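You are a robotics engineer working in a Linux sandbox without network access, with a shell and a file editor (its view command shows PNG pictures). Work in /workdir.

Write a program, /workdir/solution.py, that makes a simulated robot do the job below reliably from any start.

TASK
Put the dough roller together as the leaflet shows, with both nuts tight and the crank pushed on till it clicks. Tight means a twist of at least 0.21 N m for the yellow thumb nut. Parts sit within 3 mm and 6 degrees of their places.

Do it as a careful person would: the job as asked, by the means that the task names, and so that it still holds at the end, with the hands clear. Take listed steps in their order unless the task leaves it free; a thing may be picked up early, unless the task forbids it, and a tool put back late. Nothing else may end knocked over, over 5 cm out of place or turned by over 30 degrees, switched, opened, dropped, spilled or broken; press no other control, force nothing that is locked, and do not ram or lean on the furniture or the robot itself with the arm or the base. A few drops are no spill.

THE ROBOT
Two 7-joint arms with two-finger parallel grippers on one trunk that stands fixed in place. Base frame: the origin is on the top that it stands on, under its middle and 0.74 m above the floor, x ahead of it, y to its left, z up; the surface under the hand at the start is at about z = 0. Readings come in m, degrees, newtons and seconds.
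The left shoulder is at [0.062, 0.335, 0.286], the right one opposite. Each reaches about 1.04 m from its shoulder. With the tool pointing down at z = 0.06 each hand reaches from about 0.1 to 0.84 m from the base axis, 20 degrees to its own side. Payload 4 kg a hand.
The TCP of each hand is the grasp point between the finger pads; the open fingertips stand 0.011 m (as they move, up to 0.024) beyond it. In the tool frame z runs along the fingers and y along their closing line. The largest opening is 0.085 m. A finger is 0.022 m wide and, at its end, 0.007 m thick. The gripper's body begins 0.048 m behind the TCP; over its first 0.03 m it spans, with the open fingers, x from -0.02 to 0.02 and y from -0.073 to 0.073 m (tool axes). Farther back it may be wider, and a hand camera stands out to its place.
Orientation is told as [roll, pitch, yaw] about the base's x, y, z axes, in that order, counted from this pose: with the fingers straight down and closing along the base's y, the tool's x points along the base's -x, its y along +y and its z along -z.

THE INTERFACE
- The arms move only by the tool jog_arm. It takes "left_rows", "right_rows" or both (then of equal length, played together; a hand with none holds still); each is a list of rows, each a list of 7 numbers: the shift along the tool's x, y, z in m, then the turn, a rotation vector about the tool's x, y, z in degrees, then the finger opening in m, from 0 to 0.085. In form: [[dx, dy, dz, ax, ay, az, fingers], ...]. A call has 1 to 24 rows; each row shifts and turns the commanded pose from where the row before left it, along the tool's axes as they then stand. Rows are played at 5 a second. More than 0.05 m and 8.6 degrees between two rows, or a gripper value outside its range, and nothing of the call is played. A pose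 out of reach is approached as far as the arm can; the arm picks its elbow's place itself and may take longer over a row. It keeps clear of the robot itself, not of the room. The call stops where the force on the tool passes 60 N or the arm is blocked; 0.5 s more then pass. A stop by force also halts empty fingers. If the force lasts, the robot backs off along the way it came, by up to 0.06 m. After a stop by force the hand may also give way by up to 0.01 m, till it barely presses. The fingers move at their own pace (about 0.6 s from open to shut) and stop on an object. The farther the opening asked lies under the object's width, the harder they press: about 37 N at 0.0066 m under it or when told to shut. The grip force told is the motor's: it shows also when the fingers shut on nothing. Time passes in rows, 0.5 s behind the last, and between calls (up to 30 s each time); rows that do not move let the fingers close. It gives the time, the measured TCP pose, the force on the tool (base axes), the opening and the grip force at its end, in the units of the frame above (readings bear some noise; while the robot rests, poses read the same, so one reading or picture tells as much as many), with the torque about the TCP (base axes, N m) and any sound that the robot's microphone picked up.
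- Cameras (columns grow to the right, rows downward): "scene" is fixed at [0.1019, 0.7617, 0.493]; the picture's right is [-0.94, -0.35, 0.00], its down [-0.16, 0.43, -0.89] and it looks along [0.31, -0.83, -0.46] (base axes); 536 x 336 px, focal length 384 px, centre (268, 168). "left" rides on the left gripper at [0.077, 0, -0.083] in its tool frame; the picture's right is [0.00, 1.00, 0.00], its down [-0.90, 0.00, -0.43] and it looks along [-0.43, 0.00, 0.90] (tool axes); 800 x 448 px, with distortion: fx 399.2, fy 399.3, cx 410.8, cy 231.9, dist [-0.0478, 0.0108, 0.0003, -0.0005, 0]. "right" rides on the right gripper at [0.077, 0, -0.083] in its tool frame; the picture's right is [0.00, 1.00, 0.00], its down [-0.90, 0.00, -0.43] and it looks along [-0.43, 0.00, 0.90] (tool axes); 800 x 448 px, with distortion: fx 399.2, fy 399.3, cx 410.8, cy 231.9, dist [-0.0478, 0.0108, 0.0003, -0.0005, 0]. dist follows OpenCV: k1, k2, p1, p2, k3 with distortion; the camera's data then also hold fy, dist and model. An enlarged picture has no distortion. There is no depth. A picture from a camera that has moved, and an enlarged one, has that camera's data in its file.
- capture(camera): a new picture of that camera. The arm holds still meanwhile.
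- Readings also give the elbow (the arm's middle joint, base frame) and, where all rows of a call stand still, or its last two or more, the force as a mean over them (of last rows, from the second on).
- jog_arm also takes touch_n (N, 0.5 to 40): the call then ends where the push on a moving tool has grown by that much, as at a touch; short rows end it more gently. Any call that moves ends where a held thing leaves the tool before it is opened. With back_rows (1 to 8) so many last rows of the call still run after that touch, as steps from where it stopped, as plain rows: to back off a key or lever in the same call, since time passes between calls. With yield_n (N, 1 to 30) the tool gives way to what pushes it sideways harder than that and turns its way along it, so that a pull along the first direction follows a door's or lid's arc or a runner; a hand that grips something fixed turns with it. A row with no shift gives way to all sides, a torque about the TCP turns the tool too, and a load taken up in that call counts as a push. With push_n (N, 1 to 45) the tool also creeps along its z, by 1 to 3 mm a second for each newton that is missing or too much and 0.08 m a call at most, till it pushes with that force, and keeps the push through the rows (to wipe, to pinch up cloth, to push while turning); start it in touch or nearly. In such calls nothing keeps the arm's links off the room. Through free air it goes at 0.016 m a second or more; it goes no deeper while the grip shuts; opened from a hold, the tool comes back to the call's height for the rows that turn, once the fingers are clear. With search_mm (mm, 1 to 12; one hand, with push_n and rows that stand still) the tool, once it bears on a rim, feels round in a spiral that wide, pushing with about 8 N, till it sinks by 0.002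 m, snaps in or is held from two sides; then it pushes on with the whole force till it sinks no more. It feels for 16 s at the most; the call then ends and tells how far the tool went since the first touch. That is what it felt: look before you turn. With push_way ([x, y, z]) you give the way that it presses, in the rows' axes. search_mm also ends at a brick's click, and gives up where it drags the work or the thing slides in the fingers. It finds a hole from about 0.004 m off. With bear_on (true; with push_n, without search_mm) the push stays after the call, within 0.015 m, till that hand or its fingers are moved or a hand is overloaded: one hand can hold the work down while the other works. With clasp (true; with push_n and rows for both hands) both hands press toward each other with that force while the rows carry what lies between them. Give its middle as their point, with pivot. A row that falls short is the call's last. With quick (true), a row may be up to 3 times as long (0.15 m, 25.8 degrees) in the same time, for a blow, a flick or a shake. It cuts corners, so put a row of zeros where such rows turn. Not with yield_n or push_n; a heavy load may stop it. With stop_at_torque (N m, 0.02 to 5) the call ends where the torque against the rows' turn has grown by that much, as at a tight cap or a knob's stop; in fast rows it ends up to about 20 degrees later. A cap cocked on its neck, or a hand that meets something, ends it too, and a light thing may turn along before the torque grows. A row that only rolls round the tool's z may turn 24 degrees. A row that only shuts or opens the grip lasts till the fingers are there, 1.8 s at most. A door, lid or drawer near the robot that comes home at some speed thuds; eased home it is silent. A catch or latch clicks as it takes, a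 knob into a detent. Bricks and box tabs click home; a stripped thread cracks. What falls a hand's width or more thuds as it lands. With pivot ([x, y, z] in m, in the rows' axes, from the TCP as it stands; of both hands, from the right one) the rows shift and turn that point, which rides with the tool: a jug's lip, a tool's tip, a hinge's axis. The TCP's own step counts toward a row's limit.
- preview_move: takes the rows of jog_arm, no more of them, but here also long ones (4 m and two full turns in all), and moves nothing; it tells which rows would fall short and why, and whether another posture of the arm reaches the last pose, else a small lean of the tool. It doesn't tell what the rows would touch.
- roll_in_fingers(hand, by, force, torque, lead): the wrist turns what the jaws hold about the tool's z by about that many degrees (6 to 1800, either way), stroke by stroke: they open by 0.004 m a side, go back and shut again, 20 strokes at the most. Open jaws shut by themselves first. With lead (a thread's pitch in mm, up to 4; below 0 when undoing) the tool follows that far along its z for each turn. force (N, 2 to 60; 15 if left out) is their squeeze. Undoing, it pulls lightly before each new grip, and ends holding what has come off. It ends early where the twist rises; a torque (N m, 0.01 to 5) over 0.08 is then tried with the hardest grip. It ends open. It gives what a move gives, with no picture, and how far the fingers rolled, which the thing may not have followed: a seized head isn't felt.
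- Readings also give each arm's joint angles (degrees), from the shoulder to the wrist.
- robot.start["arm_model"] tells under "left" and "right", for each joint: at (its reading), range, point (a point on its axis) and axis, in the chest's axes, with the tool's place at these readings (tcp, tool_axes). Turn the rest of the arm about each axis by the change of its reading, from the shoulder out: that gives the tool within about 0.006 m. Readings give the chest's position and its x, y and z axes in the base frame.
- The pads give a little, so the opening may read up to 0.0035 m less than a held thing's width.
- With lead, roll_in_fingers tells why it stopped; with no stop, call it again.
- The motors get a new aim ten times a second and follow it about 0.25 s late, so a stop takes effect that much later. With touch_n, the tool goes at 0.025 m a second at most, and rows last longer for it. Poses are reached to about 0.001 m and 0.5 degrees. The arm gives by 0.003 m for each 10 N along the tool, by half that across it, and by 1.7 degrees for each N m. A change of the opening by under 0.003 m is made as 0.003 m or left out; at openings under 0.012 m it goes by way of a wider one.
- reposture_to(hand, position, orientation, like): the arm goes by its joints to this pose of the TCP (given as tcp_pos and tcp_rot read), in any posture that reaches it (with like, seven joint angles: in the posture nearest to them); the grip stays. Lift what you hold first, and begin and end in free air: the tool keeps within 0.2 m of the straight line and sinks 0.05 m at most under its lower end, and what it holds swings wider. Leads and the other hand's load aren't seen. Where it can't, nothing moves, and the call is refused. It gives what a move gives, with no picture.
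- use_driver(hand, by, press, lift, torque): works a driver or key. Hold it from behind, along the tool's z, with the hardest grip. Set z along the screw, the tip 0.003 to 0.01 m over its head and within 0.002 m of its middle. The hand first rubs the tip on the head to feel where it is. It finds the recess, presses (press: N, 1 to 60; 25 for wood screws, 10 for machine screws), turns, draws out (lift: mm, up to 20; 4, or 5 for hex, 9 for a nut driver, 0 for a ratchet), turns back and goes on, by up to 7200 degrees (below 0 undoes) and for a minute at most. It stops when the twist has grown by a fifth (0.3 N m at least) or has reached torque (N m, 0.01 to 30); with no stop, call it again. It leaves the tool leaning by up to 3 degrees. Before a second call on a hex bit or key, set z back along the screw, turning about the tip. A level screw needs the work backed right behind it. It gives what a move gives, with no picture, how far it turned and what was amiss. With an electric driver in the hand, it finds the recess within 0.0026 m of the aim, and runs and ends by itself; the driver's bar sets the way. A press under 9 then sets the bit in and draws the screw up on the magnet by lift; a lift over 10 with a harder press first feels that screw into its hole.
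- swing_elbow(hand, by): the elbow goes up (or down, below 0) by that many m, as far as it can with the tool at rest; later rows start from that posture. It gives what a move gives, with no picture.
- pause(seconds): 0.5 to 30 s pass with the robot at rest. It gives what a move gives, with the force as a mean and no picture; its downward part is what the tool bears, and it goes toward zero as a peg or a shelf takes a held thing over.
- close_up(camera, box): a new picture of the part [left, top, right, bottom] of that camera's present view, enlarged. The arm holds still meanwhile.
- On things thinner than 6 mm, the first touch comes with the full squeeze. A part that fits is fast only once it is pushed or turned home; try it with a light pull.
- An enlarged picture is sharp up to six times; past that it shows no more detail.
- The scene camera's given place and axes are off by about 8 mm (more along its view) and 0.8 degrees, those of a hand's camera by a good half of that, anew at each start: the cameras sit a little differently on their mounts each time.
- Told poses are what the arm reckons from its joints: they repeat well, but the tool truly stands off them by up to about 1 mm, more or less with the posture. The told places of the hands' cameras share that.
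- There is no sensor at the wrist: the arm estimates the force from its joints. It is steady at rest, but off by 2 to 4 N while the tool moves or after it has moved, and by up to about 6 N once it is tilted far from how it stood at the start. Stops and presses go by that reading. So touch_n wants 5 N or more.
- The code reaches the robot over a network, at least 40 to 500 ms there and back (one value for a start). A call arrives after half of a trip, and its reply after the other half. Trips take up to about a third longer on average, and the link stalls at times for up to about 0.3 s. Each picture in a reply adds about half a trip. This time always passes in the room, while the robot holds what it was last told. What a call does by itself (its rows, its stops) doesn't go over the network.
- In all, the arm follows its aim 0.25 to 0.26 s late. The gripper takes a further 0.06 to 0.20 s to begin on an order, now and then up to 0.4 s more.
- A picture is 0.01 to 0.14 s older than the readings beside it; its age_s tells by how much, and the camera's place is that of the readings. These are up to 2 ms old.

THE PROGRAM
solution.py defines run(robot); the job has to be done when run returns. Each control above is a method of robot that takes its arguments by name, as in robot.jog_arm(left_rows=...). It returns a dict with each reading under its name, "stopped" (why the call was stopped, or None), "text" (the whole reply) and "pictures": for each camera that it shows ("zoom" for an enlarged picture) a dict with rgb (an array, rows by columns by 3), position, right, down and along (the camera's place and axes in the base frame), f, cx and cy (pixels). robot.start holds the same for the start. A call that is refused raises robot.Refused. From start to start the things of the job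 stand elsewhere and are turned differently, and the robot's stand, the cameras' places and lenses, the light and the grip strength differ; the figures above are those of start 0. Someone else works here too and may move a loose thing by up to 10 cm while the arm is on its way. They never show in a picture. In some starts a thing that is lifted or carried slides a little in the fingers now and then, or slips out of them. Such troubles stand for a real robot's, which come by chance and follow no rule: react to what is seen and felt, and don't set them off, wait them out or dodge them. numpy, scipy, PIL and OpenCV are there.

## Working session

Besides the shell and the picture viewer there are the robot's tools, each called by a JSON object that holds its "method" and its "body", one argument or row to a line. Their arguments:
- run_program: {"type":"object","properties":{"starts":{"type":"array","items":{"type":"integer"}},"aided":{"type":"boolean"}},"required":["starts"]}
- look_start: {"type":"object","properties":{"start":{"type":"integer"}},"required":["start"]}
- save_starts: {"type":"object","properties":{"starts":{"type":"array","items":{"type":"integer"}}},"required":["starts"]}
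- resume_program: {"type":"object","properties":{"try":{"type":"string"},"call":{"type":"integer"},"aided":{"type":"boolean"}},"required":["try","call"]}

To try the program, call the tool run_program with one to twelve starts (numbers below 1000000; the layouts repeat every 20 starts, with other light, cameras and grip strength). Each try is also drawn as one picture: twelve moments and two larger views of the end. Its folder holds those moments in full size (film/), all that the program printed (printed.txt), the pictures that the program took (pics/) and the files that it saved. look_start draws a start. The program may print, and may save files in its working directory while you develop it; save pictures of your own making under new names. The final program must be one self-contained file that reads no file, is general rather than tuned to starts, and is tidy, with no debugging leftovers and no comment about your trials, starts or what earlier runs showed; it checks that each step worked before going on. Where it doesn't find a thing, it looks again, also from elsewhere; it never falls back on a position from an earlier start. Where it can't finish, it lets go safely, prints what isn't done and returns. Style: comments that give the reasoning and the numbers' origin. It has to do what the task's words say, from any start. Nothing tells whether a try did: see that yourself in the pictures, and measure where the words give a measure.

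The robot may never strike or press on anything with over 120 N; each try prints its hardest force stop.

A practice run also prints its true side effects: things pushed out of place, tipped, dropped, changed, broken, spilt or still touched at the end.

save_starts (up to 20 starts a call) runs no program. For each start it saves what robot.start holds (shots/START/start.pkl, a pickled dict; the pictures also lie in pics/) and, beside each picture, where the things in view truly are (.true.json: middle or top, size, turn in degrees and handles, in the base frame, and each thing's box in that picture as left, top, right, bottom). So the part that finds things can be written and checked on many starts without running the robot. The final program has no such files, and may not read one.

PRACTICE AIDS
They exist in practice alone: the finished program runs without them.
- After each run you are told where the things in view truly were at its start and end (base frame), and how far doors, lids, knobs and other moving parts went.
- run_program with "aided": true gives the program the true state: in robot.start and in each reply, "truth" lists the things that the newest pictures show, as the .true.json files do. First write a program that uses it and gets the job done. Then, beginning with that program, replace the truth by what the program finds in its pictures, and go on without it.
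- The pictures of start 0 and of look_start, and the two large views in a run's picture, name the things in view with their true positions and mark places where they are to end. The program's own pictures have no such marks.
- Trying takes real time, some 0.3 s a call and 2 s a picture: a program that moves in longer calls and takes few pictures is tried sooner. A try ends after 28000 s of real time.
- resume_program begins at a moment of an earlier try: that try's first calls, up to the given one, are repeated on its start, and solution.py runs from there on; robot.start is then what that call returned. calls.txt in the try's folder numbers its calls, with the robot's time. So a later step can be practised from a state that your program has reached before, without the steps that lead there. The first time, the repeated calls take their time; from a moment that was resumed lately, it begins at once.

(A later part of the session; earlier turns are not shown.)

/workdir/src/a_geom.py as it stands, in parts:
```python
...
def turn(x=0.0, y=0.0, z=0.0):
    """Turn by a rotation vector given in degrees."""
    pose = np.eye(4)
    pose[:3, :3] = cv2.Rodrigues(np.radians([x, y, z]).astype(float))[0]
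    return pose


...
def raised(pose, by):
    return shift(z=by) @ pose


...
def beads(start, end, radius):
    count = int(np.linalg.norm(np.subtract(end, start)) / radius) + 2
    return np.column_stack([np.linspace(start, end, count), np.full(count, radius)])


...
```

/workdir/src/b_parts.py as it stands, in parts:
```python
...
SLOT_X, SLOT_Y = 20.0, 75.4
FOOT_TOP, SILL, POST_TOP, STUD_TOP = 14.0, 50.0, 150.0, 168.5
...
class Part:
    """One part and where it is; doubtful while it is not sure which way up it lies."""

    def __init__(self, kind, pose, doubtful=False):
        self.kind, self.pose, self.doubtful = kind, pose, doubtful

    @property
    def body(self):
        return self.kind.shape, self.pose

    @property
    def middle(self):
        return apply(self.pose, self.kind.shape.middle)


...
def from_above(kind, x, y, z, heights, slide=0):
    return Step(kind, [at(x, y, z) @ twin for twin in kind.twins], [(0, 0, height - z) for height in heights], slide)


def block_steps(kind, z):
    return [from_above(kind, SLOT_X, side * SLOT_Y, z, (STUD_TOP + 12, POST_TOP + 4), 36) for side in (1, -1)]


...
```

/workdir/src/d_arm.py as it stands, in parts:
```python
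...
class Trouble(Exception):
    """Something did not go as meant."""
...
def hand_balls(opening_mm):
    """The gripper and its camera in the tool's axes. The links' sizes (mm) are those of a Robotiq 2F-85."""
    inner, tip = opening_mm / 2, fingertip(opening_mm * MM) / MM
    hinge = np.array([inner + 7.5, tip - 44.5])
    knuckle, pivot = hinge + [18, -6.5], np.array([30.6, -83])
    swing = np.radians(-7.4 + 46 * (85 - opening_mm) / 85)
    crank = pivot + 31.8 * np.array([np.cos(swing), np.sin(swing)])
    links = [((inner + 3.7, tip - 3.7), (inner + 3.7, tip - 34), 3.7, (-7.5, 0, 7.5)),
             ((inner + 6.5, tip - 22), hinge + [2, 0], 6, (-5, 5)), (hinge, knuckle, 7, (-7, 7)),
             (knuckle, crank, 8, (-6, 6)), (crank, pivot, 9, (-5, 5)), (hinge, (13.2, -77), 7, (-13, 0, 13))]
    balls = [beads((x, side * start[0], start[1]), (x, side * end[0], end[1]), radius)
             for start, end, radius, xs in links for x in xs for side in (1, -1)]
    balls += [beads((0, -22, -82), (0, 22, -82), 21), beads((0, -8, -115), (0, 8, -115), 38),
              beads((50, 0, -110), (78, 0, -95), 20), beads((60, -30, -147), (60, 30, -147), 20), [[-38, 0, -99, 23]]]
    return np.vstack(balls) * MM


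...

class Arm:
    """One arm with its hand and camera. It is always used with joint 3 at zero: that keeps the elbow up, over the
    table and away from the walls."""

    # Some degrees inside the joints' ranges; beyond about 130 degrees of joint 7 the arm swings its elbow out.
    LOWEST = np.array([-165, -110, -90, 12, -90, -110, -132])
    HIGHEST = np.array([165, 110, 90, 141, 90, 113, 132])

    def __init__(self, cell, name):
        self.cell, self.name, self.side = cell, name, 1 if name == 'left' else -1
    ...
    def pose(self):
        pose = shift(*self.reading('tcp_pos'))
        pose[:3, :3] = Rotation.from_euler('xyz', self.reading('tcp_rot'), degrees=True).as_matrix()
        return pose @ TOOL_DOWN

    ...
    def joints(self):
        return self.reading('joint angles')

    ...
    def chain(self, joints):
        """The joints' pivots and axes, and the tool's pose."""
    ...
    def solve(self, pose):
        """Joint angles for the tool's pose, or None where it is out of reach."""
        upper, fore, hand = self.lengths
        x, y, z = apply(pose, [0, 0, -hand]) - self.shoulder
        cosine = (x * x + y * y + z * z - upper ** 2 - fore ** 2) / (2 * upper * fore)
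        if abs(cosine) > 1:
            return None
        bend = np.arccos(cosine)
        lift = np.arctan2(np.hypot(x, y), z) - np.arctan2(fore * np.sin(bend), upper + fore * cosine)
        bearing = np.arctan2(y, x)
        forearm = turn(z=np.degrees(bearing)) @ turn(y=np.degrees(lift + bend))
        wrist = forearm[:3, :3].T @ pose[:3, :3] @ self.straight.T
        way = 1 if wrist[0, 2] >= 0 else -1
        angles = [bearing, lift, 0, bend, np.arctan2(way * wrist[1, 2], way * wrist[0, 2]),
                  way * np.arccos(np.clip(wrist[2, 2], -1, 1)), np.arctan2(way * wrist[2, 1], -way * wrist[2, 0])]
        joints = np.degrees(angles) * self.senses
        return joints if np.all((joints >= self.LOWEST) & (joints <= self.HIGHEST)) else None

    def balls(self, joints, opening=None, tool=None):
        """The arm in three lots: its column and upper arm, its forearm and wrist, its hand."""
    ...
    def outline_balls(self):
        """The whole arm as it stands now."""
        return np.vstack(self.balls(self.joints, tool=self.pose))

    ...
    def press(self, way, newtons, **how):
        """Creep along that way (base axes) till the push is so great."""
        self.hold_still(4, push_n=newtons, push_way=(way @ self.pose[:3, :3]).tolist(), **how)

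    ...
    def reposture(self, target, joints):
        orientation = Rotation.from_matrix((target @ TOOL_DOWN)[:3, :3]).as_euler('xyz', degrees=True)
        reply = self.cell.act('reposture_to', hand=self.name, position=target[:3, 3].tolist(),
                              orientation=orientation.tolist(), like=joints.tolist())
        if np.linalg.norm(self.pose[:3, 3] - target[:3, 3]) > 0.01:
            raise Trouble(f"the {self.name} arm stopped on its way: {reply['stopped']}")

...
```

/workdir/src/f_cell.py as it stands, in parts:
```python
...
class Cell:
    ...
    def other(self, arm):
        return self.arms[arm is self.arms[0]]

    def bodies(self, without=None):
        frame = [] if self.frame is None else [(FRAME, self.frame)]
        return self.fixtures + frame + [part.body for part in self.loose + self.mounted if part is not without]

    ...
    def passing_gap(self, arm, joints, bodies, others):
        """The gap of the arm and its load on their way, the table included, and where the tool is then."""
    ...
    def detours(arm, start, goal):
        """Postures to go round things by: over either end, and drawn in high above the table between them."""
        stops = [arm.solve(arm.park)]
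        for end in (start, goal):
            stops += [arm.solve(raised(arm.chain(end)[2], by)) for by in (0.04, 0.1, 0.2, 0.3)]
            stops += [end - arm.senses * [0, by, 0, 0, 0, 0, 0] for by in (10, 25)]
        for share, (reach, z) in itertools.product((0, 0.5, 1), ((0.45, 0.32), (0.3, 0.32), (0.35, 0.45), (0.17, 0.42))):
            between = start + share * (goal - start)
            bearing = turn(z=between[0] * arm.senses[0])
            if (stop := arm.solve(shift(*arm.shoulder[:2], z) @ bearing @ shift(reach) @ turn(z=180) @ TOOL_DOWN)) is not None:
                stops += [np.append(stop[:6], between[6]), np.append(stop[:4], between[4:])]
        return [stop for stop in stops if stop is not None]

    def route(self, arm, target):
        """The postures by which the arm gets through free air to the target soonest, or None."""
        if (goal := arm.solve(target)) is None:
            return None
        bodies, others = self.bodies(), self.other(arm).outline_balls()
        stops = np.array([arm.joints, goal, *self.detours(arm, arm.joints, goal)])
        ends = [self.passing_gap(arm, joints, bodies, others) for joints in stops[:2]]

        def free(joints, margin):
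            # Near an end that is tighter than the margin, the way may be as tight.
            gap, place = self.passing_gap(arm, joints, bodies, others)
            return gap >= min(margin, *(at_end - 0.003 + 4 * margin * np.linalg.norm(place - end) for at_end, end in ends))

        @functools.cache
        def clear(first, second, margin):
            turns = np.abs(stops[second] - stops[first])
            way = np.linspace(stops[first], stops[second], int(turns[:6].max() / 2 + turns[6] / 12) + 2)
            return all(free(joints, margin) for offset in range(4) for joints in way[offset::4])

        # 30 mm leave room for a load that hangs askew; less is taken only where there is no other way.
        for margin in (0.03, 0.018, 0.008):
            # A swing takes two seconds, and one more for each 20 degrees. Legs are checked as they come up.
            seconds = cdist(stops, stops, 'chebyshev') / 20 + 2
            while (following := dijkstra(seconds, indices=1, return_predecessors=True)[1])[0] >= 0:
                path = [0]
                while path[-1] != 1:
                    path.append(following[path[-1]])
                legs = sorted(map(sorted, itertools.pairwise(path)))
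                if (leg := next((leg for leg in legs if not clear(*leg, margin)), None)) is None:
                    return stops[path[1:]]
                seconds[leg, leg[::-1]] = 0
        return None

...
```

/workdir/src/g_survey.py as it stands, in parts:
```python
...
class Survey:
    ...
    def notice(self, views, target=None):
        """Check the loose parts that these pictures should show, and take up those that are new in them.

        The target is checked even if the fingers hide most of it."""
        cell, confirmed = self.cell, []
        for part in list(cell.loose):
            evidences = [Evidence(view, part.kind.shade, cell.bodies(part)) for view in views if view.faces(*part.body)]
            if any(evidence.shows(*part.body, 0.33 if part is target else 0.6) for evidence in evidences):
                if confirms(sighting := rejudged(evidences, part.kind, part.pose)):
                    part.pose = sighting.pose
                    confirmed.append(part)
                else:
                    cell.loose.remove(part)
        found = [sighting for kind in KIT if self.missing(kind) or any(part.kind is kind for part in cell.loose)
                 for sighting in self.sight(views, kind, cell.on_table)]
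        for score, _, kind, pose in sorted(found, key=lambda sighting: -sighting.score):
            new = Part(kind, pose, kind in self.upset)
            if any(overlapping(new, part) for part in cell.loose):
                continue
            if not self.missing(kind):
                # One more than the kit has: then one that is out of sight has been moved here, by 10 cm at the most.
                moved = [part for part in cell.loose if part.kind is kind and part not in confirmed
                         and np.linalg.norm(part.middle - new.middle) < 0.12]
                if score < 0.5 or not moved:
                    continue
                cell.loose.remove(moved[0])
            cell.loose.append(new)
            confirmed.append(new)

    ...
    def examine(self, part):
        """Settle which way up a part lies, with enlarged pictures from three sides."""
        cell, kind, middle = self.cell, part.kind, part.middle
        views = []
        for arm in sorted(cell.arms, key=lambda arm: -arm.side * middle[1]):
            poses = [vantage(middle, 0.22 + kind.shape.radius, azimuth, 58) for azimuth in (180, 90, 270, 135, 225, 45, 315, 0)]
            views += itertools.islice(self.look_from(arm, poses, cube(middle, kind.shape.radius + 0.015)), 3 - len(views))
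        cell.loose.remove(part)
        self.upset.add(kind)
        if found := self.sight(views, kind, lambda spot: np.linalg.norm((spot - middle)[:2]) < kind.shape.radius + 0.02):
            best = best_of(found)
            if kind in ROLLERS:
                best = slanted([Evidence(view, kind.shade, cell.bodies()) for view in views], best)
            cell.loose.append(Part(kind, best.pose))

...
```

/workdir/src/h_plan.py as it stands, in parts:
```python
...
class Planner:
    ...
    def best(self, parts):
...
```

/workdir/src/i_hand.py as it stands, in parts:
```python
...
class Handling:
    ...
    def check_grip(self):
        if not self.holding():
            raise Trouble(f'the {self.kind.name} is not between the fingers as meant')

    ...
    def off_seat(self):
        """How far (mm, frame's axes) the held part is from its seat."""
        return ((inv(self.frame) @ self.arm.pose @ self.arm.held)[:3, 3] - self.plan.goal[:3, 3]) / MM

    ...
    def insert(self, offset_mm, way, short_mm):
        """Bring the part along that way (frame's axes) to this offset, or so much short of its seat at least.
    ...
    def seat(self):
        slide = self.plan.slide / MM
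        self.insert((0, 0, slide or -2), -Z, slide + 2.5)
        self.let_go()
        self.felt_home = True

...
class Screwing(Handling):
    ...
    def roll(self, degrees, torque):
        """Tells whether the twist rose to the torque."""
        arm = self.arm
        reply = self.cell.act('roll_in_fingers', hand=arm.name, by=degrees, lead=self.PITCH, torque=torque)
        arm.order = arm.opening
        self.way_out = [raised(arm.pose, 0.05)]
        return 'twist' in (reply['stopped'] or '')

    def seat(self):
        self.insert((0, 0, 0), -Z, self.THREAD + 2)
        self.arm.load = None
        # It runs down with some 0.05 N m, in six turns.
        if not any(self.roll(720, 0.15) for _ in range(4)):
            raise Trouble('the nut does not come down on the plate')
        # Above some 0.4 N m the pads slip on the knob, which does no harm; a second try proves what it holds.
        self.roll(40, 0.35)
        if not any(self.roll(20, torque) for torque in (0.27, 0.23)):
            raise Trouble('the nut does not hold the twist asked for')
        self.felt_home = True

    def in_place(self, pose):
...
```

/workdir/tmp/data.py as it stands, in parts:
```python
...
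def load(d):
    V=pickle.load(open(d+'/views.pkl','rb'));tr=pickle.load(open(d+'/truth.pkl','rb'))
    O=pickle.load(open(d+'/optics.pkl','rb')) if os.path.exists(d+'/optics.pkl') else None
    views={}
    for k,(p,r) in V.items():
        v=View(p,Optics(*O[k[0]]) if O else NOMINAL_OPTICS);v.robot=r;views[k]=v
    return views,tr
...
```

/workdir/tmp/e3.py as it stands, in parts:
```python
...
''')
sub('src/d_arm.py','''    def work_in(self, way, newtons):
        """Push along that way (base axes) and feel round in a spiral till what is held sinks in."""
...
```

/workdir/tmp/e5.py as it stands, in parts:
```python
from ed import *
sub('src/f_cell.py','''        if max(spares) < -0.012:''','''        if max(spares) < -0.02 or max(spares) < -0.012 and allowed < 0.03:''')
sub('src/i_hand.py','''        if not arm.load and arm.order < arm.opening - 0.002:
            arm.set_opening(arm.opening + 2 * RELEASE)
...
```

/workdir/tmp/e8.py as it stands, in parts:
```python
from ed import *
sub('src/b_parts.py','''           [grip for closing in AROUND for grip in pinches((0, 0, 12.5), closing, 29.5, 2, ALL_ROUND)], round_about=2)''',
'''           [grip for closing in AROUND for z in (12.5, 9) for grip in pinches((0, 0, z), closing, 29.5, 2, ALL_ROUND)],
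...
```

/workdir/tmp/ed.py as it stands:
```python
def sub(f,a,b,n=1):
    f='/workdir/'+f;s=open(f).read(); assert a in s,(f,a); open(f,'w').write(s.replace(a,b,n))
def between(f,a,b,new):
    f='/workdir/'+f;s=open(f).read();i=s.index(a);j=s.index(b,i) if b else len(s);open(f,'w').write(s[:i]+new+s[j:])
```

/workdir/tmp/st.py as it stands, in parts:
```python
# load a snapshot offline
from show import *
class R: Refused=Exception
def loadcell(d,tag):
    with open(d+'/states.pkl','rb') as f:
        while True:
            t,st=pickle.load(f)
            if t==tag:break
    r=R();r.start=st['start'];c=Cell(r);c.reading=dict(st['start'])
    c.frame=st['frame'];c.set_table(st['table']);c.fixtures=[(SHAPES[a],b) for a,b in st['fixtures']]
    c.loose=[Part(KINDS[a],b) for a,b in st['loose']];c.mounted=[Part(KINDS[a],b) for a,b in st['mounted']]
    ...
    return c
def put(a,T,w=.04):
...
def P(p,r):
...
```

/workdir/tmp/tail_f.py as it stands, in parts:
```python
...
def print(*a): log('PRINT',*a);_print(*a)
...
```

```bash
cd /workdir && cat > tmp/t35.py <<'E'
from st import *
c=loadcell('runs/023_start109','s7');a=c.arms[0];print(c.table,c.fixtures[1][1][:3,3])
B,O=c.bodies(),c.other(a).outline_balls()
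A=P((574.3,65.5,495.3),(-51.2,57,97.1));A0=P((530,277.9,679.6),(-49.3,75.8,127.4));A1=P((594,316.4,436.9),(-20.2,49.8,159.3));A2=P((426.6,-111.9,268.5),(-33.8,46.4,72.9))
for p,q in ((A0,A),(A,A1),(A,A2)):
    j0,j1=a.solve(p),a.solve(q);print(j0,j1)
    if j0 is not None and j1 is not None: print([(round(c.passing_gap(a,j,B,O)[0]*1000),round(np.vstack(a.balls(j))[:,[0,3]].sum(1).max()*1000)) for j in np.linspace(j0,j1,7)])
E
python3 tmp/t35.py; grep -E '^  #(47[7-9]|48[0-3]) ' runs/023_start109/log.txt | cut -c1-130; grep -n "table_limits\|far wall" src/*.py | head -3; python3 - <<'E'
import pickle,glob
for d in sorted(glob.glob('/workdir/runs/02[03]_*')):
    st=pickle.load(open(d+'/states.pkl','rb'))[1];print(d[-3:],st['frame'][:2,3].round(3),(st['table']-st['frame'][:2,3]).round(3).ravel())
E
```

```text
[[-0.08  -0.485]
 [ 0.685  0.805]] [0.469 0.165 0.003]
[ 13.385 -19.667   0.    101.071  31.784  20.883 -20.994] [ 27.554  -1.197   0.    110.831  62.879   0.701 -36.269]
[(87, 555), (87, 576), (87, 593), (80, 605), (73, 612), (72, 613), (79, 606)]
[ 27.554  -1.197   0.    110.831  62.879   0.701 -36.269] [  6.944  -1.739   0.    106.874  23.387  24.561 -12.53 ]
[(79, 606), (60, 625), (48, 637), (44, 641), (47, 638), (54, 631), (66, 619)]
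[ 27.554  -1.197   0.    110.831  62.879   0.701 -36.269] [ 39.718  18.088   0.    121.674  59.83  -23.268 -15.053]
[(79, 606), (87, 594), (87, 575), (87, 552), (87, 525), (87, 496), (87, 466)]
  #477 t1076 rep l   [550.8 478.6 246.3] [   1.8    7.4 -142. ] F [-0.9  0.  -1.1] M [ 0.01  0.06 -0.05] w 23.2 42.5 
  #478 t1079 rep l   [602.  403.3 450.9] [  -1.7   44.6 -165.7] F [-0.2  0.1 -0.7] M [-0.2   0.28 -0.08] w 23.2 41.5 
  #479 t1082 rep l   [530.  277.9 679.6] [-49.3  75.8 127.4] F [ 0.9 -1.8 -0.7] M [-0.2   0.63  0.45] w 23.2 41.8 
  #480 t1084 rep l   [574.3  65.5 495.3] [-51.2  57.   97.1] F [2.  0.4 1.6] M [-0.03  0.64 -0.02] w 23.2 41.6 
  #483 t1090 rep l   [594.  316.4 436.9] [-20.2  49.8 159.3] F [ 0.2 -0.9  1.4] M [-0.03  0.44  0.1 ] w 23.2 41.7 {'stops so far':
src/e_find.py:216:def table_limits(views):
src/g_survey.py:39:        # Two pictures from half a metre cover an arm's half of the table, from the arm's foot to the far wall.
src/g_survey.py:47:        limits = table_limits(sum(views.values(), []))
100 [ 0.315 -0.039] [-0.395 -0.641  0.4    0.644]
101 [ 0.316 -0.14 ] [-0.396 -0.645  0.404  0.64 ]
102 [0.314 0.06 ] [-0.394 -0.655  0.401  0.635]
103 [0.266 0.11 ] [-0.346 -0.64   0.419  0.63 ]
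107 [0.266 0.11 ] [-0.346 -0.635  0.414  0.645]
109 [0.264 0.16 ] [-0.344 -0.645  0.421  0.645]
110 [0.315 0.161] [-0.395 -0.651  0.4    0.639]
111 [ 0.266 -0.09 ] [-0.346 -0.635  0.424  0.64 ]
```

```bash
cd /workdir && python3 - <<'E'
import sys;sys.path.insert(0,'tmp')
from ed import *
sub('src/f_cell.py',"""            stops += [end - arm.senses * [0, by, 0, 0, 0, 0, 0] for by in (10, 25)]
""","""            stops.append(end - arm.senses * [0, 10, 0, 0, 0, 0, 0])
""")
sub('src/f_cell.py',"""            gap, place = self.passing_gap(arm, joints, bodies, others)
            return gap >= min(margin, *(at_end - 0.003 + 4 * margin * np.linalg.norm(place - end) for at_end, end in ends))
""","""            gap, place = self.passing_gap(arm, joints, bodies, others)
            allowed = [at_end - 0.003 + 4 * margin * np.linalg.norm(place - end) for at_end, end in ends]
            return gap >= min(margin, *allowed) and off_singular(joints) > min(8, off_singular(stops[0]) - 1)
""")
sub('src/f_cell.py',"""            # A swing takes two seconds, and one more for each 20 degrees. Legs are checked as they come up.
            seconds = cdist(stops, stops, 'chebyshev') / 20 + 2
            while (following := dijkstra(seconds, indices=1""","""            # A swing takes two seconds, and one more for each 20 degrees; the tool's way counts too, so that it stays
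            # short and low. Legs are checked as they come up.
            costs = 2 + cdist(stops, stops, 'chebyshev') / 20 + cdist(places, places) / 0.05
            while (following := dijkstra(costs, indices=1""")
sub('src/f_cell.py',"seconds[leg, leg[::-1]] = 0","costs[leg, leg[::-1]] = 0")
sub('src/f_cell.py',"        ends = [self.passing_gap(","        places = [arm.chain(joints)[2][:3, 3] for joints in stops]\n        ends = [self.passing_gap(")
sub('src/f_cell.py',"gets through free air to the target soonest, or None","best gets through free air to the target, or None")
sub('src/d_arm.py',"""class Arm:
""","""def off_singular(joints):
    \"\"\"Degrees from the postures in which the arm can neither move every way nor feel forces: those with a straight
    wrist, and either an upright upper arm or a forearm rolled by a quarter turn.\"\"\"
    return np.hypot(joints[5], min(abs(joints[1]), abs(90 - abs(joints[4]))))


class Arm:
""")
sub('src/d_arm.py',"return joints if np.all((joints >= self.LOWEST) & (joints <= self.HIGHEST)) else None","return joints if np.all((joints >= self.LOWEST) & (joints <= self.HIGHEST)) and off_singular(joints) > 10 else None")
E
sed -i "s/ {'stops so far[^}]*}//" runs/023_start1*/log.txt
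tmp/lg runs/023_start110 150 | awk '/STEP 0/{f=1} /STEP 2/{f=0} f' | grep -v -e VIEW -e 'TRUTH dough' -e notice | sed -E 's/ F \[/ F[/; s/\{.stopped.: .stopped in row ([0-9]+) \([a-z ]+\): /STOP\1 /' | awk '/PLAN/{n++} n>=1' | grep -v -e ' rep ' | sed -n 1,75p | cut -c1-150
```

```text
PLAN white block left 2.4 [452.05 165.43 13.3 ] rank 0 tilt 0 slide 0.02 0.8s
 #53 t117 jog l 2 [352.5 203. 307.5] [0.2 0.1 -123.8] F[-0.7 -1.4 -0.3] w 43.2 0.0 
 #57 t130 jog l 1 [452.8 165.4 81. ] [0. 0.2 49.8] F[-1. -0.2 -1. ] w 43.2 0.1 
 #58 t132 jog l 10 {'touch_n': 10} [452.5 165.4 36.5] [0. 0.2 49.8] F[-1.3 -1.8 -0.2] w 43.2 0.0 
 #61 t136 jog l 2 [452.5 165.4 36.5] [0. 0.2 49.8] F[-1.3 -1.8 -0.1] w 23.1 32.8 
 #62 t138 jog l 7 [452.5 165.2 115.5] [-0.2 -0.3 49.3] F[0.4 -1.3 -1.3] w 23.1 32.7 
 fit see_load white block q 0.72 moved [-1.1 0.11 0.53] [0.85 -0.44 -0.07]
PRINT Trouble: the left arm stopped on its way: stopped (left hand): the held thing left the tool; the commanded pose is now the measured one.
 #67 t144 jog l 2 [465. 232.3 168.4] [-0.4 -0.3 71.8] F[-0.3 -2.3 -1.1] w 8.1 0.1 
EXAMINE white block [489.69 271.43 13.3 ] -> white block [490.02 270.56 13.3 ] 0 99
 TRUTH white bearing block [0.301, 0.326, 0.013] -163.0 0
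 TRUTH white bearing block [0.49, 0.27, 0.013] 9.0 0
PLAN white block right 5.8 [300.99 326.93 13.3 ] rank 0 tilt 10 slide 0.026000000000000002 0.2s
 #82 t184 jog r 2 [300.6 -349. 399.7] [0. 0.1 180. ] F[-0.2 1.2 0.2] w 43.7 0.0 
 #89 t194 jog r 2 [299.8 323.6 80.3] [-0.2 10. -73.2] F[-1.1 1.9 1.1] w 43.7 0.1 
 #90 t196 jog r 9 {'touch_n': 10} [300.5 323.7 35.4] [0.3 10.1 -73. ] F[-0.9 1.7 0.1] w 43.7 0.0 
 #93 t200 jog r 2 [300.6 323.3 35.6] [0.3 10.1 -73. ] F[-0.7 1.9 0.2] w 23.1 32.2 
 #94 t202 jog r 7 [300.9 323.4 115.6] [-0.2 9.9 -73.1] F[1.2 1.2 -0.9] w 23.1 32.7 
 fit see_load white block q 0.79 moved [-0.21 1.05 1.17] [0.05 0.31 0.24]
 fit see_load white block q 0.71 moved [-1.23 0.85 0.44] [0.19 0.31 -0.18]
 fit see_frame frame q 0.62 moved [-0.71 -0.67 1. ] [0.05 0.03 0.16]
 #102 t214 jog r 1 [331.2 235.2 215. ] [0.4 10. -179.9] F[0.2 0.4 0.1] w 23.1 33.0 
 #103 t216 jog r 6 {'touch_n': 10} [331.1 235. 188.3] [0.4 10. -179.9] F[0.3 1.4 1.5] w 23.1 32.3 
 fit see_load white block q 0.75 moved [0.03 0.28 0.18] [0.03 -0.04 -0.16]
 fit see_frame frame q 0.66 moved [0.06 0. 0.43] [0.04 0.02 -0.01]
 #106 t219 jog r 1 [331. 235.1 189.5] [0.4 10. -179.9] F[0.6 1.5 1.4] w 23.1 33.1 
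 #107 t220 jog r 1 [331.7 234.3 188.4] [0.4 10. -179.9] F[0.4 1.6 0.5] w 23.1 32.9 
 #108 t220 jog r 1 [331.1 235. 189.7] [0.1 10.5 -179.5] F[0.8 0.7 -0.2] w 23.1 32.3 
 #109 t221 jog r 1 [331.3 234.6 188.7] [0.8 10. -179.7] F[1.2 0.3 -0.7] w 23.1 32.4 
 #110 t226 jog r 20 {'touch_n': 9} [331.1 236. 122.2] [0.7 10. -179.7] F[0.1 0.2 1. ] w 23.1 32.9 TOUCH20
 #111 t230 jog r 4 {'push_n': 10, , 'search_mm': 3} [331.1 234.6 122. ] [0.2 9.9 179.9] F[1. 1.1 0.1] w 23.1 32.9 {'stopped': 'stopped in row 4 (righ
 TEXT ['the right tool went since the first touch: [-0.0002, -0.0012, 0.0]', 'stopped in row 4 (right hand): it sank and bears again, or is held from 
 #112 t231 jog r 3 {'touch_n': 9} [331.1 234.8 121.9] [0.2 9.9 179.9] F[1.4 0.4 0.3] w 23.1 33.0 TOUCH3
 #113 t248 jog r 4 {'push_n': 10, , 'search_mm': 3} [331.3 235. 121.8] [0.4 9.5 178.8] F[1.2 6.4 7.2] w 23.1 32.4 {'the right tool went since the fir
 TEXT ['the right tool went since the first touch: [0.0002, -0.0003, -0.0002]']
 #114 t249 jog r 3 {'touch_n': 9} [331.4 234.9 121.8] [0.6 9.5 179.1] F[0.8 1.6 0. ] w 23.1 32.8 TOUCH3
 #115 t255 jog r 4 {'push_n': 10, , 'search_mm': 3} [331.2 234.7 121.8] [0.1 9.5 179.2] F[0.7 0.6 0.1] w 23.1 32.8 {'stopped': 'stopped in row 4 (rig
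 TEXT ['the right tool went since the first touch: [-0.0002, -0.0005, 0.0]', 'stopped in row 4 (right hand): it sank and bears again, or is held from 
OFF [-0.45 -0.08 36.62]
PRINT Trouble: the white block stuck on its way in.
 #117 t258 jog r 6 [331.3 234.3 189.4] [0.7 10.1 -179.8] F[1.8 0.7 -0.4] w 23.1 32.8 
 #118 t260 jog r 3 [331.6 235. 215.2] [0.4 9.9 -179.8] F[1.2 0.9 -0.3] w 23.1 32.8 
 fit see_load white block q 0.8 moved [0.69 1.43 -1.02] [1. -0.01 0.05]
 #127 t274 jog r 2 [300.3 322. 64.5] [0.2 9.4 -73.2] F[0.4 0.6 0.2] w 23.1 32.6 
 #128 t278 jog r 11 {'touch_n': 7} [299.9 323.8 36.1] [0.2 9.3 -72.8] F[-0.4 1. 3.1] w 23.1 32.4 TOUCH11
 #129 t279 jog r 2 [299.3 323.3 36.2] [0.4 8.9 -72.8] F[0.6 1. 1.1] w 32.0 0.0 
 #130 t281 jog r 6 [301.4 322.5 104.8] [-0.2 9.3 -72.9] F[0.4 -0.8 -0.2] w 32.0 0.1 
PLAN white block right 8.9 [298.7 326.07 13.3 ] rank 0 tilt 10 slide 0.026000000000000002 0.1s
 #133 t284 jog r 2 [301.2 322.8 104.7] [-0.2 9.3 -73.4] F[0.6 -1.3 -0.1] w 43.9 0.0 
 #136 t287 jog r 1 [299.4 323.6 80.1] [0.2 9.9 -72.8] F[-0.4 -0.1 0.2] w 43.9 0.0 
 #137 t289 jog r 9 {'touch_n': 10} [299.3 323.5 35.1] [0.2 9.9 -72.8] F[0.1 0.9 2.5] w 43.9 0.1 
 #140 t293 jog r 2 [299.6 323.5 35.6] [0.2 10. -72.9] F[0. 0.8 2.5] w 23.1 32.6 
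 #141 t295 jog r 7 [299.6 322.7 115.4] [-0.3 9.8 -73.4] F[0.2 0.3 -0.2] w 23.1 33.4 
 fit see_load white block q 0.81 moved [0.15 0.64 1.68] [0.19 0.26 0.21]
 fit see_load white block q 0.68 moved [-1.25 0.87 0.3 ] [0.16 0.45 -0.11]
 fit see_frame frame q 0.62 moved [0.34 -0.43 0.89] [0.05 0.04 0.02]
 #149 t308 jog r 1 [331.5 235.9 215.8] [0.3 10.1 179.7] F[1.3 0.2 -0.2] w 23.1 33.0 
 #150 t310 jog r 6 {'touch_n': 10} [331.7 235.2 187.6] [0.5 10.2 -179.7] F[1.3 0.2 0.1] w 23.1 33.1 
 fit see_load white block q 0.7 moved [0.26 0.06 -0.05] [0.01 -0.12 -0.15]
 fit see_frame frame q 0.68 moved [0.36 0.1 0.27] [0.04 0.02 -0.05]
 #153 t313 jog r 1 [331.7 234.8 189.1] [0.1 9.9 -179.8] F[0.9 -0.4 -0.7] w 23.1 32.7 
 #154 t317 jog r 20 {'touch_n': 9} [331.3 234.4 122.1] [-0.1 10.1 -179.8] F[0. -1.3 1.5] w 23.1 32.3 TOUCH20
 #155 t321 jog r 4 {'push_n': 10, , 'search_mm': 3} [331. 234.2 122.1] [-0.3 10. -179.8] F[1.3 -0.1 1.3] w 23.1 32.8 {'stopped': 'stopped in row 4 (r
 TEXT ['the right tool went since the first touch: [-0.0002, -0.0007, -0.0001]', 'stopped in row 4 (right hand): it sank and bears again, or is held f
 #156 t322 jog r 3 {'touch_n': 9} [331. 234.2 122.1] [-0.5 10. -179.9] F[0.5 -0.5 1.3] w 23.1 32.7 TOUCH3
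 #157 t329 jog r 4 {'push_n': 10, , 'search_mm': 3} [331.1 234.1 122.1] [-0.5 10.1 -179.8] F[2.1 0.5 0.3] w 23.1 32.9 {'stopped': 'stopped in row 4 (
 TEXT ['the right tool went since the first touch: [0.0, -0.0005, 0.0001]', 'stopped in row 4 (right hand): it sank and bears again, or is held from t
 #158 t330 jog r 3 {'touch_n': 9} [331. 234.2 122.2] [-0.3 10.4 -179.7] F[1.7 -1.5 0.2] w 23.1 32.5 TOUCH3
 #159 t335 jog r 4 {'push_n': 10, , 'search_mm': 3} [331.1 234.3 122. ] [-0.3 9.9 -179.3] F[1.1 0.3 -0.3] w 23.1 33.2 {'stopped': 'stopped in row 4 (
 TEXT ['the right tool went since the first touch: [0.0001, -0.0002, 0.0]', 'stopped in row 4 (right hand): it sank and bears again, or is held from t
OFF [-0.75 -0.46 37.24]
PRINT Trouble: the white block stuck on its way in.
 #161 t339 jog r 6 [331.6 234.8 189.7] [0.3 10. -179.7] F[2.1 0.5 0. ] w 23.1 32.5 
 #162 t340 jog r 3 [331.8 235.7 215.2] [0.3 9.9 179.8] F[0.7 0.2 -0.3] w 23.1 32.7 
 fit see_load white block q 0.78 moved [-0.01 1.33 -0.36] [0.42 0.03 -0.1 ]
```

```bash
cd /workdir && python3 - <<'E'
import sys;sys.path.insert(0,'tmp')
from ed import *
sub('src/b_parts.py',"""    return [from_above(kind, SLOT_X, side * SLOT_Y, z, (STUD_TOP + 12, POST_TOP + 4), 36) for side in (1, -1)]""",
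"""    \"\"\"The posts guide a block once it is 10 mm between them.\"\"\"
    slide = min(POST_TOP - 10 - z, 46)
    return [from_above(kind, SLOT_X, side * SLOT_Y, z, (STUD_TOP + 12, POST_TOP + 4), slide) for side in (1, -1)]""")
sub('src/i_hand.py',"self.insert((0, 0, slide or -2), -Z, slide + 2.5)","self.insert((0, 0, slide or -2), -Z, max(slide + 2.5, self.step.slide))")
E
tmp/lg runs/023_start111 150 | grep -e PLAN -e OFF | head -5 | cut -c1-100
tmp/lg runs/023_start110 250 | awk '/STEP 10/{f=1} f' | grep -v -e VIEW -e 'TRUTH dough' -e notice -e ' rep ' | sed -E 's/ F \[/ F[/; s/\{.stopped.: .stopped in row ([0-9]+) \([a-z ]+\): /STOP\1 /' | awk '/PLAN/{n++} n>=2' | grep -v "^ #.* jog . 1 " | sed -n 6,40p | cut -c1-230
```

```text
PLAN white block right 2.2 [445.75 -4.02 13.3 ] rank 0 tilt 0 slide 0.02 1.2s
OFF [-0.14 0.51 20.11]
PLAN white block right 4.1 [81.08 226.35 13.3 ] rank 0 tilt 20 slide 0.03 0.2s
OFF [4.37 -0.46 36.39]
PLAN white block right 5.2 [73.21 228.34 13.3 ] rank 0 tilt 30 slide 0.022 0.2s
```

```bash
cd /workdir && tmp/lg runs/023_start110 250 | awk '/STEP 10/{f=1} f' | grep -v -e VIEW -e 'TRUTH dough' -e notice -e ' rep ' | sed -E 's/ F \[/ F[/; s/\{.stopped.: .stopped in row ([0-9]+) \([a-z ]+\): /STOP\1 /' | grep -v "^ #.* jog . 1 " | sed -n 1,40p | cut -c1-250
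```

```text
STEP 10 thumb nut
PLAN thumb nut left 2.4 [185.35 -245.07 9. ] rank 0 tilt 0 slide 0.0 0.3s
 #599 t1329 jog l 2 [300.7 468.8 400. ] [0. 0.2 179.9] F[-0.6 -0.7 -0.1] w 49.7 0.0 
 #608 t1346 jog l 10 {'touch_n': 10} [185.4 -244.2 28.2] [-0.1 -0.4 112.2] F[-0.5 -1.2 0.6] w 49.7 0.1 
 #611 t1349 jog l 2 [185.3 -244.2 28.2] [0.3 -0.3 112.2] F[-1.2 -1. 0.5] w 29.6 32.4 
 #612 t1351 jog l 7 [185.4 -245.3 110.1] [-0.2 -0.3 112.2] F[-1.1 -0.6 -0.3] w 29.6 33.1 
 fit see_load thumb nut q 0.61 moved [0.1 0.57 0.85] [-0.19 -0.14 0.02]
 fit see_load thumb nut q 0.67 moved [0.02 0.19 -0.05] [-0.24 -0.18 -0.01]
 fit see_frame frame q 0.61 moved [0.82 1.35 0.62] [0.01 0. -0.19]
 #620 t1362 jog l 5 {'touch_n': 10} [357.1 84.2 201.8] [0.1 -0.4 119.8] F[-0.9 -1.9 -0.1] w 29.6 32.3 
 fit see_load thumb nut q 0.66 moved [-0.28 -0.34 -0.21] [-0.39 -0.19 0.01]
 fit see_frame frame q 0.69 moved [-0.12 -0.4 0.17] [-0.01 -0.01 -0. ]
 #624 t1366 jog l 5 {'touch_n': 9} [357.1 84.2 195.7] [-0.3 -0.9 119.8] F[-1.7 -0.7 1.7] w 29.6 32.6 TOUCH5
OFF [0.19 0.18 9.32]
 #625 t1390 rol l {'by': 720, 'lead': 1.25, 'torque': 0.15} [357. 84.1 193.6] [0.5 -1.1 90. ] F[-1.6 -2.3 1.6] w 0.0 25.1 {'stopped': 'the grip shut on nothing', 'heard': 'thud', 'fingers rolled': 210.0, 'strokes': 2}
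 TEXT ['heard: thud', 'fingers rolled: 210.0', 'strokes: 2', 'stopped: the grip shut on nothing']
 #626 t1392 rol l {'by': 720, 'lead': 1.25, 'torque': 0.15} [357. 84.1 193.6] [0.5 -1.1 90. ] F[-1.5 -2.3 1.5] w 0.0 24.9 {'stopped': 'the jaws are shut, and hold nothing', 'fingers rolled': 0.0, 'strokes': 0}
 TEXT ['fingers rolled: 0.0', 'strokes: 0', 'stopped: the jaws are shut, and hold nothing']
 #627 t1394 rol l {'by': 720, 'lead': 1.25, 'torque': 0.15} [357. 84.1 193.6] [0.5 -1.1 90. ] F[-1.5 -2.2 1.5] w 0.0 24.4 {'stopped': 'the jaws are shut, and hold nothing', 'fingers rolled': 0.0, 'strokes': 0}
 TEXT ['fingers rolled: 0.0', 'strokes: 0', 'stopped: the jaws are shut, and hold nothing']
 #628 t1396 rol l {'by': 720, 'lead': 1.25, 'torque': 0.15} [356.9 84.1 193.6] [0.5 -1.1 90. ] F[-1.5 -2.2 1.5] w 0.0 24.4 {'stopped': 'the jaws are shut, and hold nothing', 'fingers rolled': 0.0, 'strokes': 0}
 TEXT ['fingers rolled: 0.0', 'strokes: 0', 'stopped: the jaws are shut, and hold nothing']
PRINT Trouble: the nut does not come down on the plate.
 #630 t1399 jog l 2 [356.9 84.1 193.6] [0.5 -1.1 90. ] F[-1.5 -2.4 1.5] w 8.1 0.0 
 #631 t1401 jog l 5 [356.6 84.1 243.9] [0.4 -1.1 90. ] F[-1.4 -0.4 0. ] w 8.1 0.0 
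 fit inspect frame q 0.57 moved [0.3 1.15 -0.33] [-0. -0. -0.24]
 fit inspect frame q 0.71 moved [0.31 -0.22 0.03] [-0.01 0.07 -0.04]
 fit inspect frame q 0.78 moved [0.14 0.28 0.01] [-0.01 -0. 0.06]
INSPECT thumb nut None frame [315.15 161.19] -0.2
 TRUTH yellow thumb nut [0.376, -0.466, 0.015] 69.0 90
 TRUTH yellow thumb nut [0.314, 0.234, 0.166] -77.0 0
EXAMINE thumb nut [375.84 -467.36 14.59] -> thumb nut [375.57 -465.11 14.59] 1 -21
 TRUTH yellow thumb nut [0.376, -0.466, 0.015] 69.0 90
 TRUTH yellow thumb nut [0.314, 0.234, 0.166] -77.0 0
PRINT Stopped: no hand can take the thumb nut as it lies. Not mounted: thumb nut, feed table, crank
```

```bash
cd /workdir && for d in runs/01[3-9]_* runs/020_* runs/023_*; do [ -f $d/log.txt ] && tmp/lg $d 330 | grep -B3 -A0 " rol . {'by': 720" | awk -v d=${d#runs/} '/^OFF/{o=$0; p=prev; getline; r=$0; sub(/.*0.15\}/,"",r); sub(/ F \[.*w /," w",r); sub(/.*\} \[/,"[",p); sub(/ \{.*/,"",p); print d, o, "|", substr(p,1,62), "|", substr(r,1,28)} {prev=$0}'; done | cut -c1-170
```

```text
013_start12 OFF [0.25 -1.05 11.04] |  |  TRUTH yellow thumb nut [0.3
013_start12 OFF [0.21 0.55 7.77] | -- |  TRUTH yellow thumb nut [0.3
013_start12 OFF [0.55 0.9 4.86] | -- |  TRUTH yellow thumb nut [0.3
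020_start101 OFF [0.06 -0.22 7.46] | [313.5 -64.4 194.5] [0.1 -0.9 -90.1] F [0.3 -0.8 3.3] w 29.3 3 |  [313.5 -64.6 192.1] [1.1 0.
020_start101 OFF [-0.38 0.19 8.03] | [356. -213.8 194.9] [-0.5 -2.2 -89.5] F [1.7 -0.5 3.5] w 30.0  |  [356.7 -214.9 191.5] [1. 2.
020_start102 OFF [1.14 0. 7.59] | [313.8 135.4 194.2] [-0.4 -1.1 0.6] F [-0.3 -0.4 2. ] w 29.3 3 |  [313.6 135.5 192.2] [0.7 1.
020_start102 OFF [0.03 -0.31 7.59] | [356. -16.7 193.9] [0.5 -0.4 90.1] F [0.2 1.5 0.7] w 28.8 36.7 |  [355.9 -15.1 192.2] [0.5 -0
020_start103 OFF [0.48 0.74 7.73] | [264.4 184.3 194.3] [0.2 -0.6 90.1] F [-1.6 0.4 -0.3] w 29.7 3 |  [264.3 184.2 191.2] [-0.3 -
020_start103 OFF [-0.89 0.23 7.78] | [307.5 34.6 193.9] [0.3 -0.7 29.7] F [-1. -0.7 -0.5] w 29.1 34 |  [307. 34.4 191.9] [0.7 -1.3
023_start107 OFF [-0.14 -0.28 8.09] | [263.8 185. 194. ] [0. -1.1 90. ] F [0.4 -0.5 2. ] w 29.3 33.1 |  [264.1 184.6 191.7] [0. -1.
023_start107 OFF [-0.26 -0.66 8.23] | [307. 34.9 193.7] [0. -1.2 90.1] F [1.2 -0.5 1. ] w 28.9 33.1  |  [306.1 34.5 192.2] [1.2 1.3
023_start109 OFF [0.28 -0.26 7.09] | [263.5 235.9 192.9] [-0.1 -1.5 -59.8] F [2. 0.7 0.9] w 30.1 41 |  [263.4 235.5 188.8] [-0.2 1
023_start109 OFF [-0.07 -0.4 7.76] | [306.1 84.2 193.2] [-0.4 -1.3 89.9] F [-0.1 0. 2. ] w 29.5 42. |  [306.1 84. 191.2] [1. 1.6 -
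023_start110 OFF [0.17 0.65 7.77] | [313.1 235. 194. ] [0.3 -1.8 -89.9] F [0.8 0.3 0.8] w 29.9 33. |  [313.1 235.3 190.7] [-0.1 1
023_start110 OFF [0.19 0.18 9.32] | [357.1 84.2 195.7] [-0.3 -0.9 119.8] F [-1.7 -0.7 1.7] w 29.6  |  [357. 84.1 193.6] [0.5 -1.1
023_start111 OFF [-0.08 0.42 7.45] | [263.4 -15.7 194.2] [-0.3 -1.2 -90.3] F [-0.1 -2. -1. ] w 29.9 |  [263.4 -15.7 192.4] [0.6 1.
023_start111 OFF [0.61 -0.66 6.32] | [304.7 -166.7 194.1] [0.5 -0.6 -90.5] F [1.5 -2.9 0.5] w 29.6  |  [305. -166.2 191.2] [0.6 1.
```

```bash
cd /workdir && grep -h " rep " runs/*/log.txt | grep -o "'stopped': '[^']*" | sort | uniq -c | cut -c1-200; tmp/lg runs/023_start111 170 | awk '/STEP 1 /{f=1} f' | grep -B9 -m1 '^OFF' | cut -c1-140;  tmp/lg runs/023_start109 200 | awk '/STEP 11 /{f=1} /STEP 12/{f=0} f' | grep -e notice -e PLAN -e PRINT | cut -c1-170
```

```text
      2 'stopped': 'stopped (left hand): the held thing left the tool; the commanded pose is now the measured one
      2 'stopped': 'stopped (right hand): the held thing left the tool; the commanded pose is now the measured one
 #118 t227 jog r 19 {'touch_n': 9} [290.2 -164.9 123.1] [-0.1 -19.8 179.9] F [0.5 -1.5 -0.4] w 23.1 32.0 TOUCH19
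 #119 t232 jog r 4 {'push_n': 10, , 'search_mm': 3} [291.4 -166. 122.9] [-0.5 -19.7 179.9] F [0.1 -1.3 0.7] w 23.1 31.6 {'stopped': 'stopped
 TEXT ['the right tool went since the first touch: [0.0008, -0.0012, -0.0003]', 'stopped in row 4 (right hand): it sank and bears again, or 
 #120 t233 jog r 3 {'touch_n': 9} [291.5 -166. 122.9] [-0.5 -19.7 179.9] F [0.4 -2.2 -0.8] w 23.1 32.6 TOUCH3
 #121 t250 jog r 4 {'push_n': 10, , 'search_mm': 3} [293. -165.2 122.3] [-0.7 -22.1 179.4] F [2. -3.3 3.7] w 23.5 31.8 {'the right tool went
 TEXT ['the right tool went since the first touch: [0.0015, 0.0009, -0.0006]']
 #122 t251 jog r 3 {'touch_n': 9} [293.2 -165. 122.2] [-0.7 -22.4 179.6] F [0.1 -3.4 -2.5] w 23.5 32.0 TOUCH1
 #123 t268 jog r 4 {'push_n': 10, , 'search_mm': 3} [296.2 -166.3 120.6] [-0.9 -23.3 178.3] F [-1. 3.2 5.8] w 23.5 31.9 {'the right tool wen
 TEXT ['the right tool went since the first touch: [0.003, -0.0013, -0.0014]']
OFF [4.37 -0.46 36.39]
PLAN feed table right 1.0 [408.87 -12.46 13. ] rank 0 tilt 0 slide 0.0 0.2s
 notice 0.5s ['thumb:0.75', 'feed :0.44'] shifted [('feed table', ([-2.03, 8.46, 0. ]))]
PRINT Trouble: the feed table lies otherwise than it seemed.
PLAN feed table right 1.0 [406.84 -4. 13. ] rank 0 tilt 0 slide 0.0 0.3s
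 notice 0.5s ['feed :0.50', 'crank:0.35'] shifted [('feed table', ([-0.61, 5.35, 0. ]))]
PRINT Trouble: the feed table lies otherwise than it seemed.
PLAN feed table right 1.3 [406.23 1.34 13. ] rank 0 tilt 10 slide 0.0 0.2s
 notice 0.2s ['feed :0.63'] shifted [('feed table', ([0.79, 3.54, 0. ]))]
 notice 0.1s ['feed :0.44', 'feed :0.68'] 
```

```bash
cd /workdir && python3 - <<'E'
import sys;sys.path.insert(0,'tmp')
from ed import *
sub('src/b_parts.py',"min(POST_TOP - 10 - z, 46)","min(POST_TOP - 10 - z, 50)")
sub('src/d_arm.py',"""    balls += [beads((0, -22, -82), (0, 22, -82), 21), beads((0, -8, -115), (0, 8, -115), 38),
""","""    balls += [beads((0, -12, -60), (0, 12, -60), 12), beads((0, -22, -82), (0, 22, -82), 21),
              beads((0, -8, -115), (0, 8, -115), 38),
""")
sub('src/d_arm.py',"        if np.linalg.norm(self.pose[:3, 3] - target[:3, 3]) > 0.01:\n            raise Trouble(f\"the {self.name} arm stopped","        if reply['stopped'] or np.linalg.norm(self.pose[:3, 3] - target[:3, 3]) > 0.01:\n            raise Trouble(f\"the {self.name} arm stopped")
sub('src/b_parts.py','''    """One part and where it is; doubtful while it is not sure which way up it lies."""

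    def __init__(self, kind, pose, doubtful=False):
        self.kind, self.pose, self.doubtful = kind, pose, doubtful
''','''    """One part, where it is and how well it was seen there; doubtful while it is not sure which way up it lies."""

    def __init__(self, kind, pose, score=0.0, doubtful=False):
        self.kind, self.pose, self.score, self.doubtful = kind, pose, score, doubtful
''')
sub('src/g_survey.py','''                    part.pose = sighting.pose
                    confirmed.append(part)
''','''                    confirmed.append(part)
                    # A poor glimpse must not spoil what a better picture has shown.
                    if part is target or sighting.score > part.score - 0.1:
                        part.pose, part.score = sighting.pose, sighting.score
''')
sub('src/g_survey.py',"Part(kind, pose, kind in self.upset)","Part(kind, pose, score, kind in self.upset)")
sub('src/g_survey.py',"Part(kind, best.pose))","Part(kind, best.pose, best.score))")
sub('src/i_hand.py','''        self.way_out = [raised(arm.pose, 0.05)]
        return 'twist' in (reply['stopped'] or '')

    def seat(self):
        self.insert((0, 0, 0), -Z, self.THREAD + 2)
        self.arm.load = None
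''','''        self.way_out = [raised(arm.pose, 0.05)]
        if 'nothing' in (reply['stopped'] or ''):
            raise Trouble('the nut has come off its stud')
        return 'twist' in (reply['stopped'] or '')

    def seat(self):
        self.insert((0, 0, 0), -Z, self.THREAD + 2.5)
        # Perched on the stud's chamfer, 1.5 mm too high, it would topple as the fingers open. So it is felt in.
        for _ in range(3):
            self.arm.press(-Z, 10, search_mm=2)
            if self.off_seat()[2] < self.THREAD + 1:
                break
        self.check_grip()
        self.arm.load = None
''')
E
python3 tmp/t10.py 2>&1 | cut -c1-210
```

```text
0 wh:l2 wh:l2 st:l1/d0 re:r1 re:r1 wo:l1 bl:r2 bl:r2 to:r2 th:r1 th:r1 fe:r1 cr:r2 8
1 wh:r2 wh:r5 st:r1/d0 re:r1 re:r2 wo:r1 bl:r2 bl:l3 to:r1 th:r1 th:[[ 0.14 -0.49]r1.6/t30>[ 0.36 -0.56]]r1 fe:l1 cr:r2 17
2 wh:r3 wh:r4 st:l1/d0 re:r1 re:r1 wo:l1 bl:l2 bl:r2 to:l1 th:r1 th:[[ 0.08 -0.21]l0.9/t15>[0.4 0.5]]l1 fe:r1 cr:r2 19
3 wh:r2 wh:[[ 0.09 -0.05]l1.8/t0>[0.36 0.58]]l2 st:l4/d4 re:r1 re:l1 wo:l1 bl:l1 bl:r4 to:r3 th:l1 th:[[ 0.29 -0.04]r0.7/t15>[ 0.44 -0.3 ]]r1 fe:r1 cr:r2 25
4 wh:r5 wh:[[0.16 0.27]r1.0/t15>[ 0.16 -0.06]]l2 st:l2/d0 re:l1 re:r1 wo:l1 bl:r2 bl:r2 to:l1 th:l1 th:[[ 0.3  -0.32]r0.7/t15>[ 0.4 -0.2]]r1 fe:r1 cr:r2 32
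5 wh:l4 wh:r4 st:r1/d0 re:l1 re:l1 wo:l1 bl:r2 bl:r6 to:l1 th:[[ 0.25 -0.33]l1.0/t15>[ 0.14 -0.04]]l1 th:[[ 0.24 -0.41]l1.1/t15>[ 0.14 -0.04]]l1 fe:r1 cr:r2 50
6 wh:r4 wh:[[0.12 0.  ]l0.7/t15>[ 0.16 -0.02]]l2 st:l2/d0 re:l1 re:l5 wo:l1 bl:l1 bl:l4 to:l1 th:l1 th:l1 fe:r1 cr:r2 17
7 wh:r2 wh:l4 st:r2/d2 re:l1 re:r1 wo:r2 bl:l2 bl:l6 to:l1 th:[[-0.01 -0.21]l0.9/t15>[0.32 0.58]]l1 th:[[ 0.14 -0.23]l0.9/t15>[0.32 0.58]]l1 fe:l1 cr:r2 45
8 wh:l2 wh:r2 st:r1/d0 re:r1 re:r3 wo:l1 bl:l2 bl:l2 to:l1 th:r1 th:l3 fe:l1 cr:r2 7
9 wh:r3 wh:l2 st:l5/d4 re:l3 re:l5 wo:l1 bl:l2 bl:l1 to:l1 th:r1 th:l1 fe:r1 cr:r2 6
10 wh:l2 wh:r5 st:l1/d0 re:l1 re:l5 wo:l1 bl:l2 bl:r4 to:l1 th:r1 th: fe:l1 cr:r2 4
11 wh:r2 wh:r5 st:r1/d0 re:r1 re:l4 wo:l1 bl:[[0.09 0.05]r0.7/t15>[ 0.36 -0.56]]r1 bl:[[ 0.04 -0.2 ]l0.9/t15>[ 0.12 -0.04]]l2 to:l2 th:r1 th:[[ 0.1  -0.54]r1.3/t15>[ 0.36 -0.56]]r1 fe:r1 cr:r2 23
12 wh:r2 wh:r2 st:l1/d0 re:l1 re:r3 wo:l1 bl:l2 bl:l2 to:r3 th:l1 th:[[ 0.31 -0.32]r0.6/t15>[ 0.38 -0.52]]r1 fe:r1 cr:r2 29
13 wh:l2 wh:r5 st:l1/d0 re:l1 re:r1 wo:l1 bl:l3 bl:r5 to:l1 th:l1 th:r1 fe:r1 cr:r2 7
14 wh:r2 wh:r4 st:r1/d0 re:l1 re:l2 wo:r1 bl:l2 bl:r2 to:l2 th:r2 th:l3 fe:r1 cr:r2 7
15 wh:l3 wh:l4 st:l2/d0 re:l1 re:l4 wo:l1 bl:r2 bl:r3 to:l1 th:l1 th:[[0.11 0.01]r0.8/t15>[ 0.3 -0.1]]r1 fe:l1 cr:r2 12
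16 wh:l2 wh:l2 st:l1/d0 re:r1 re:r1 wo:l1 bl:l2 bl:r2 to:l1 th:l1 th:l3 fe:r3 cr:r2 7
17 wh:r2 wh:r7 st:r3/d2 re:r1 re:l5 wo:l1 bl:r2 bl:r5 to:l1 th:l1 th:[[ 0.24 -0.3 ]l1.0/t15>[0.38 0.54]]l1 fe:l1 cr:r2 22
18 wh:l2 wh:r2 st:r2/d2 re:l1 re:l1 wo:l1 bl:r6 bl:[[0.12 0.24]r0.9/t15>[ 0.36 -0.42]]r2 to:l1 th:r1 th:r1 fe:r1 cr:r2 10
19 wh:l2 wh:r3 st:l1/d0 re:r1 re:r3 wo:l1 bl:l1 bl:r2 to:l1 th:r1 th:l2 fe:r1 cr:[[ 0.6  -0.21]r0.7/t10>[ 0.4  -0.32]]r2 9
```

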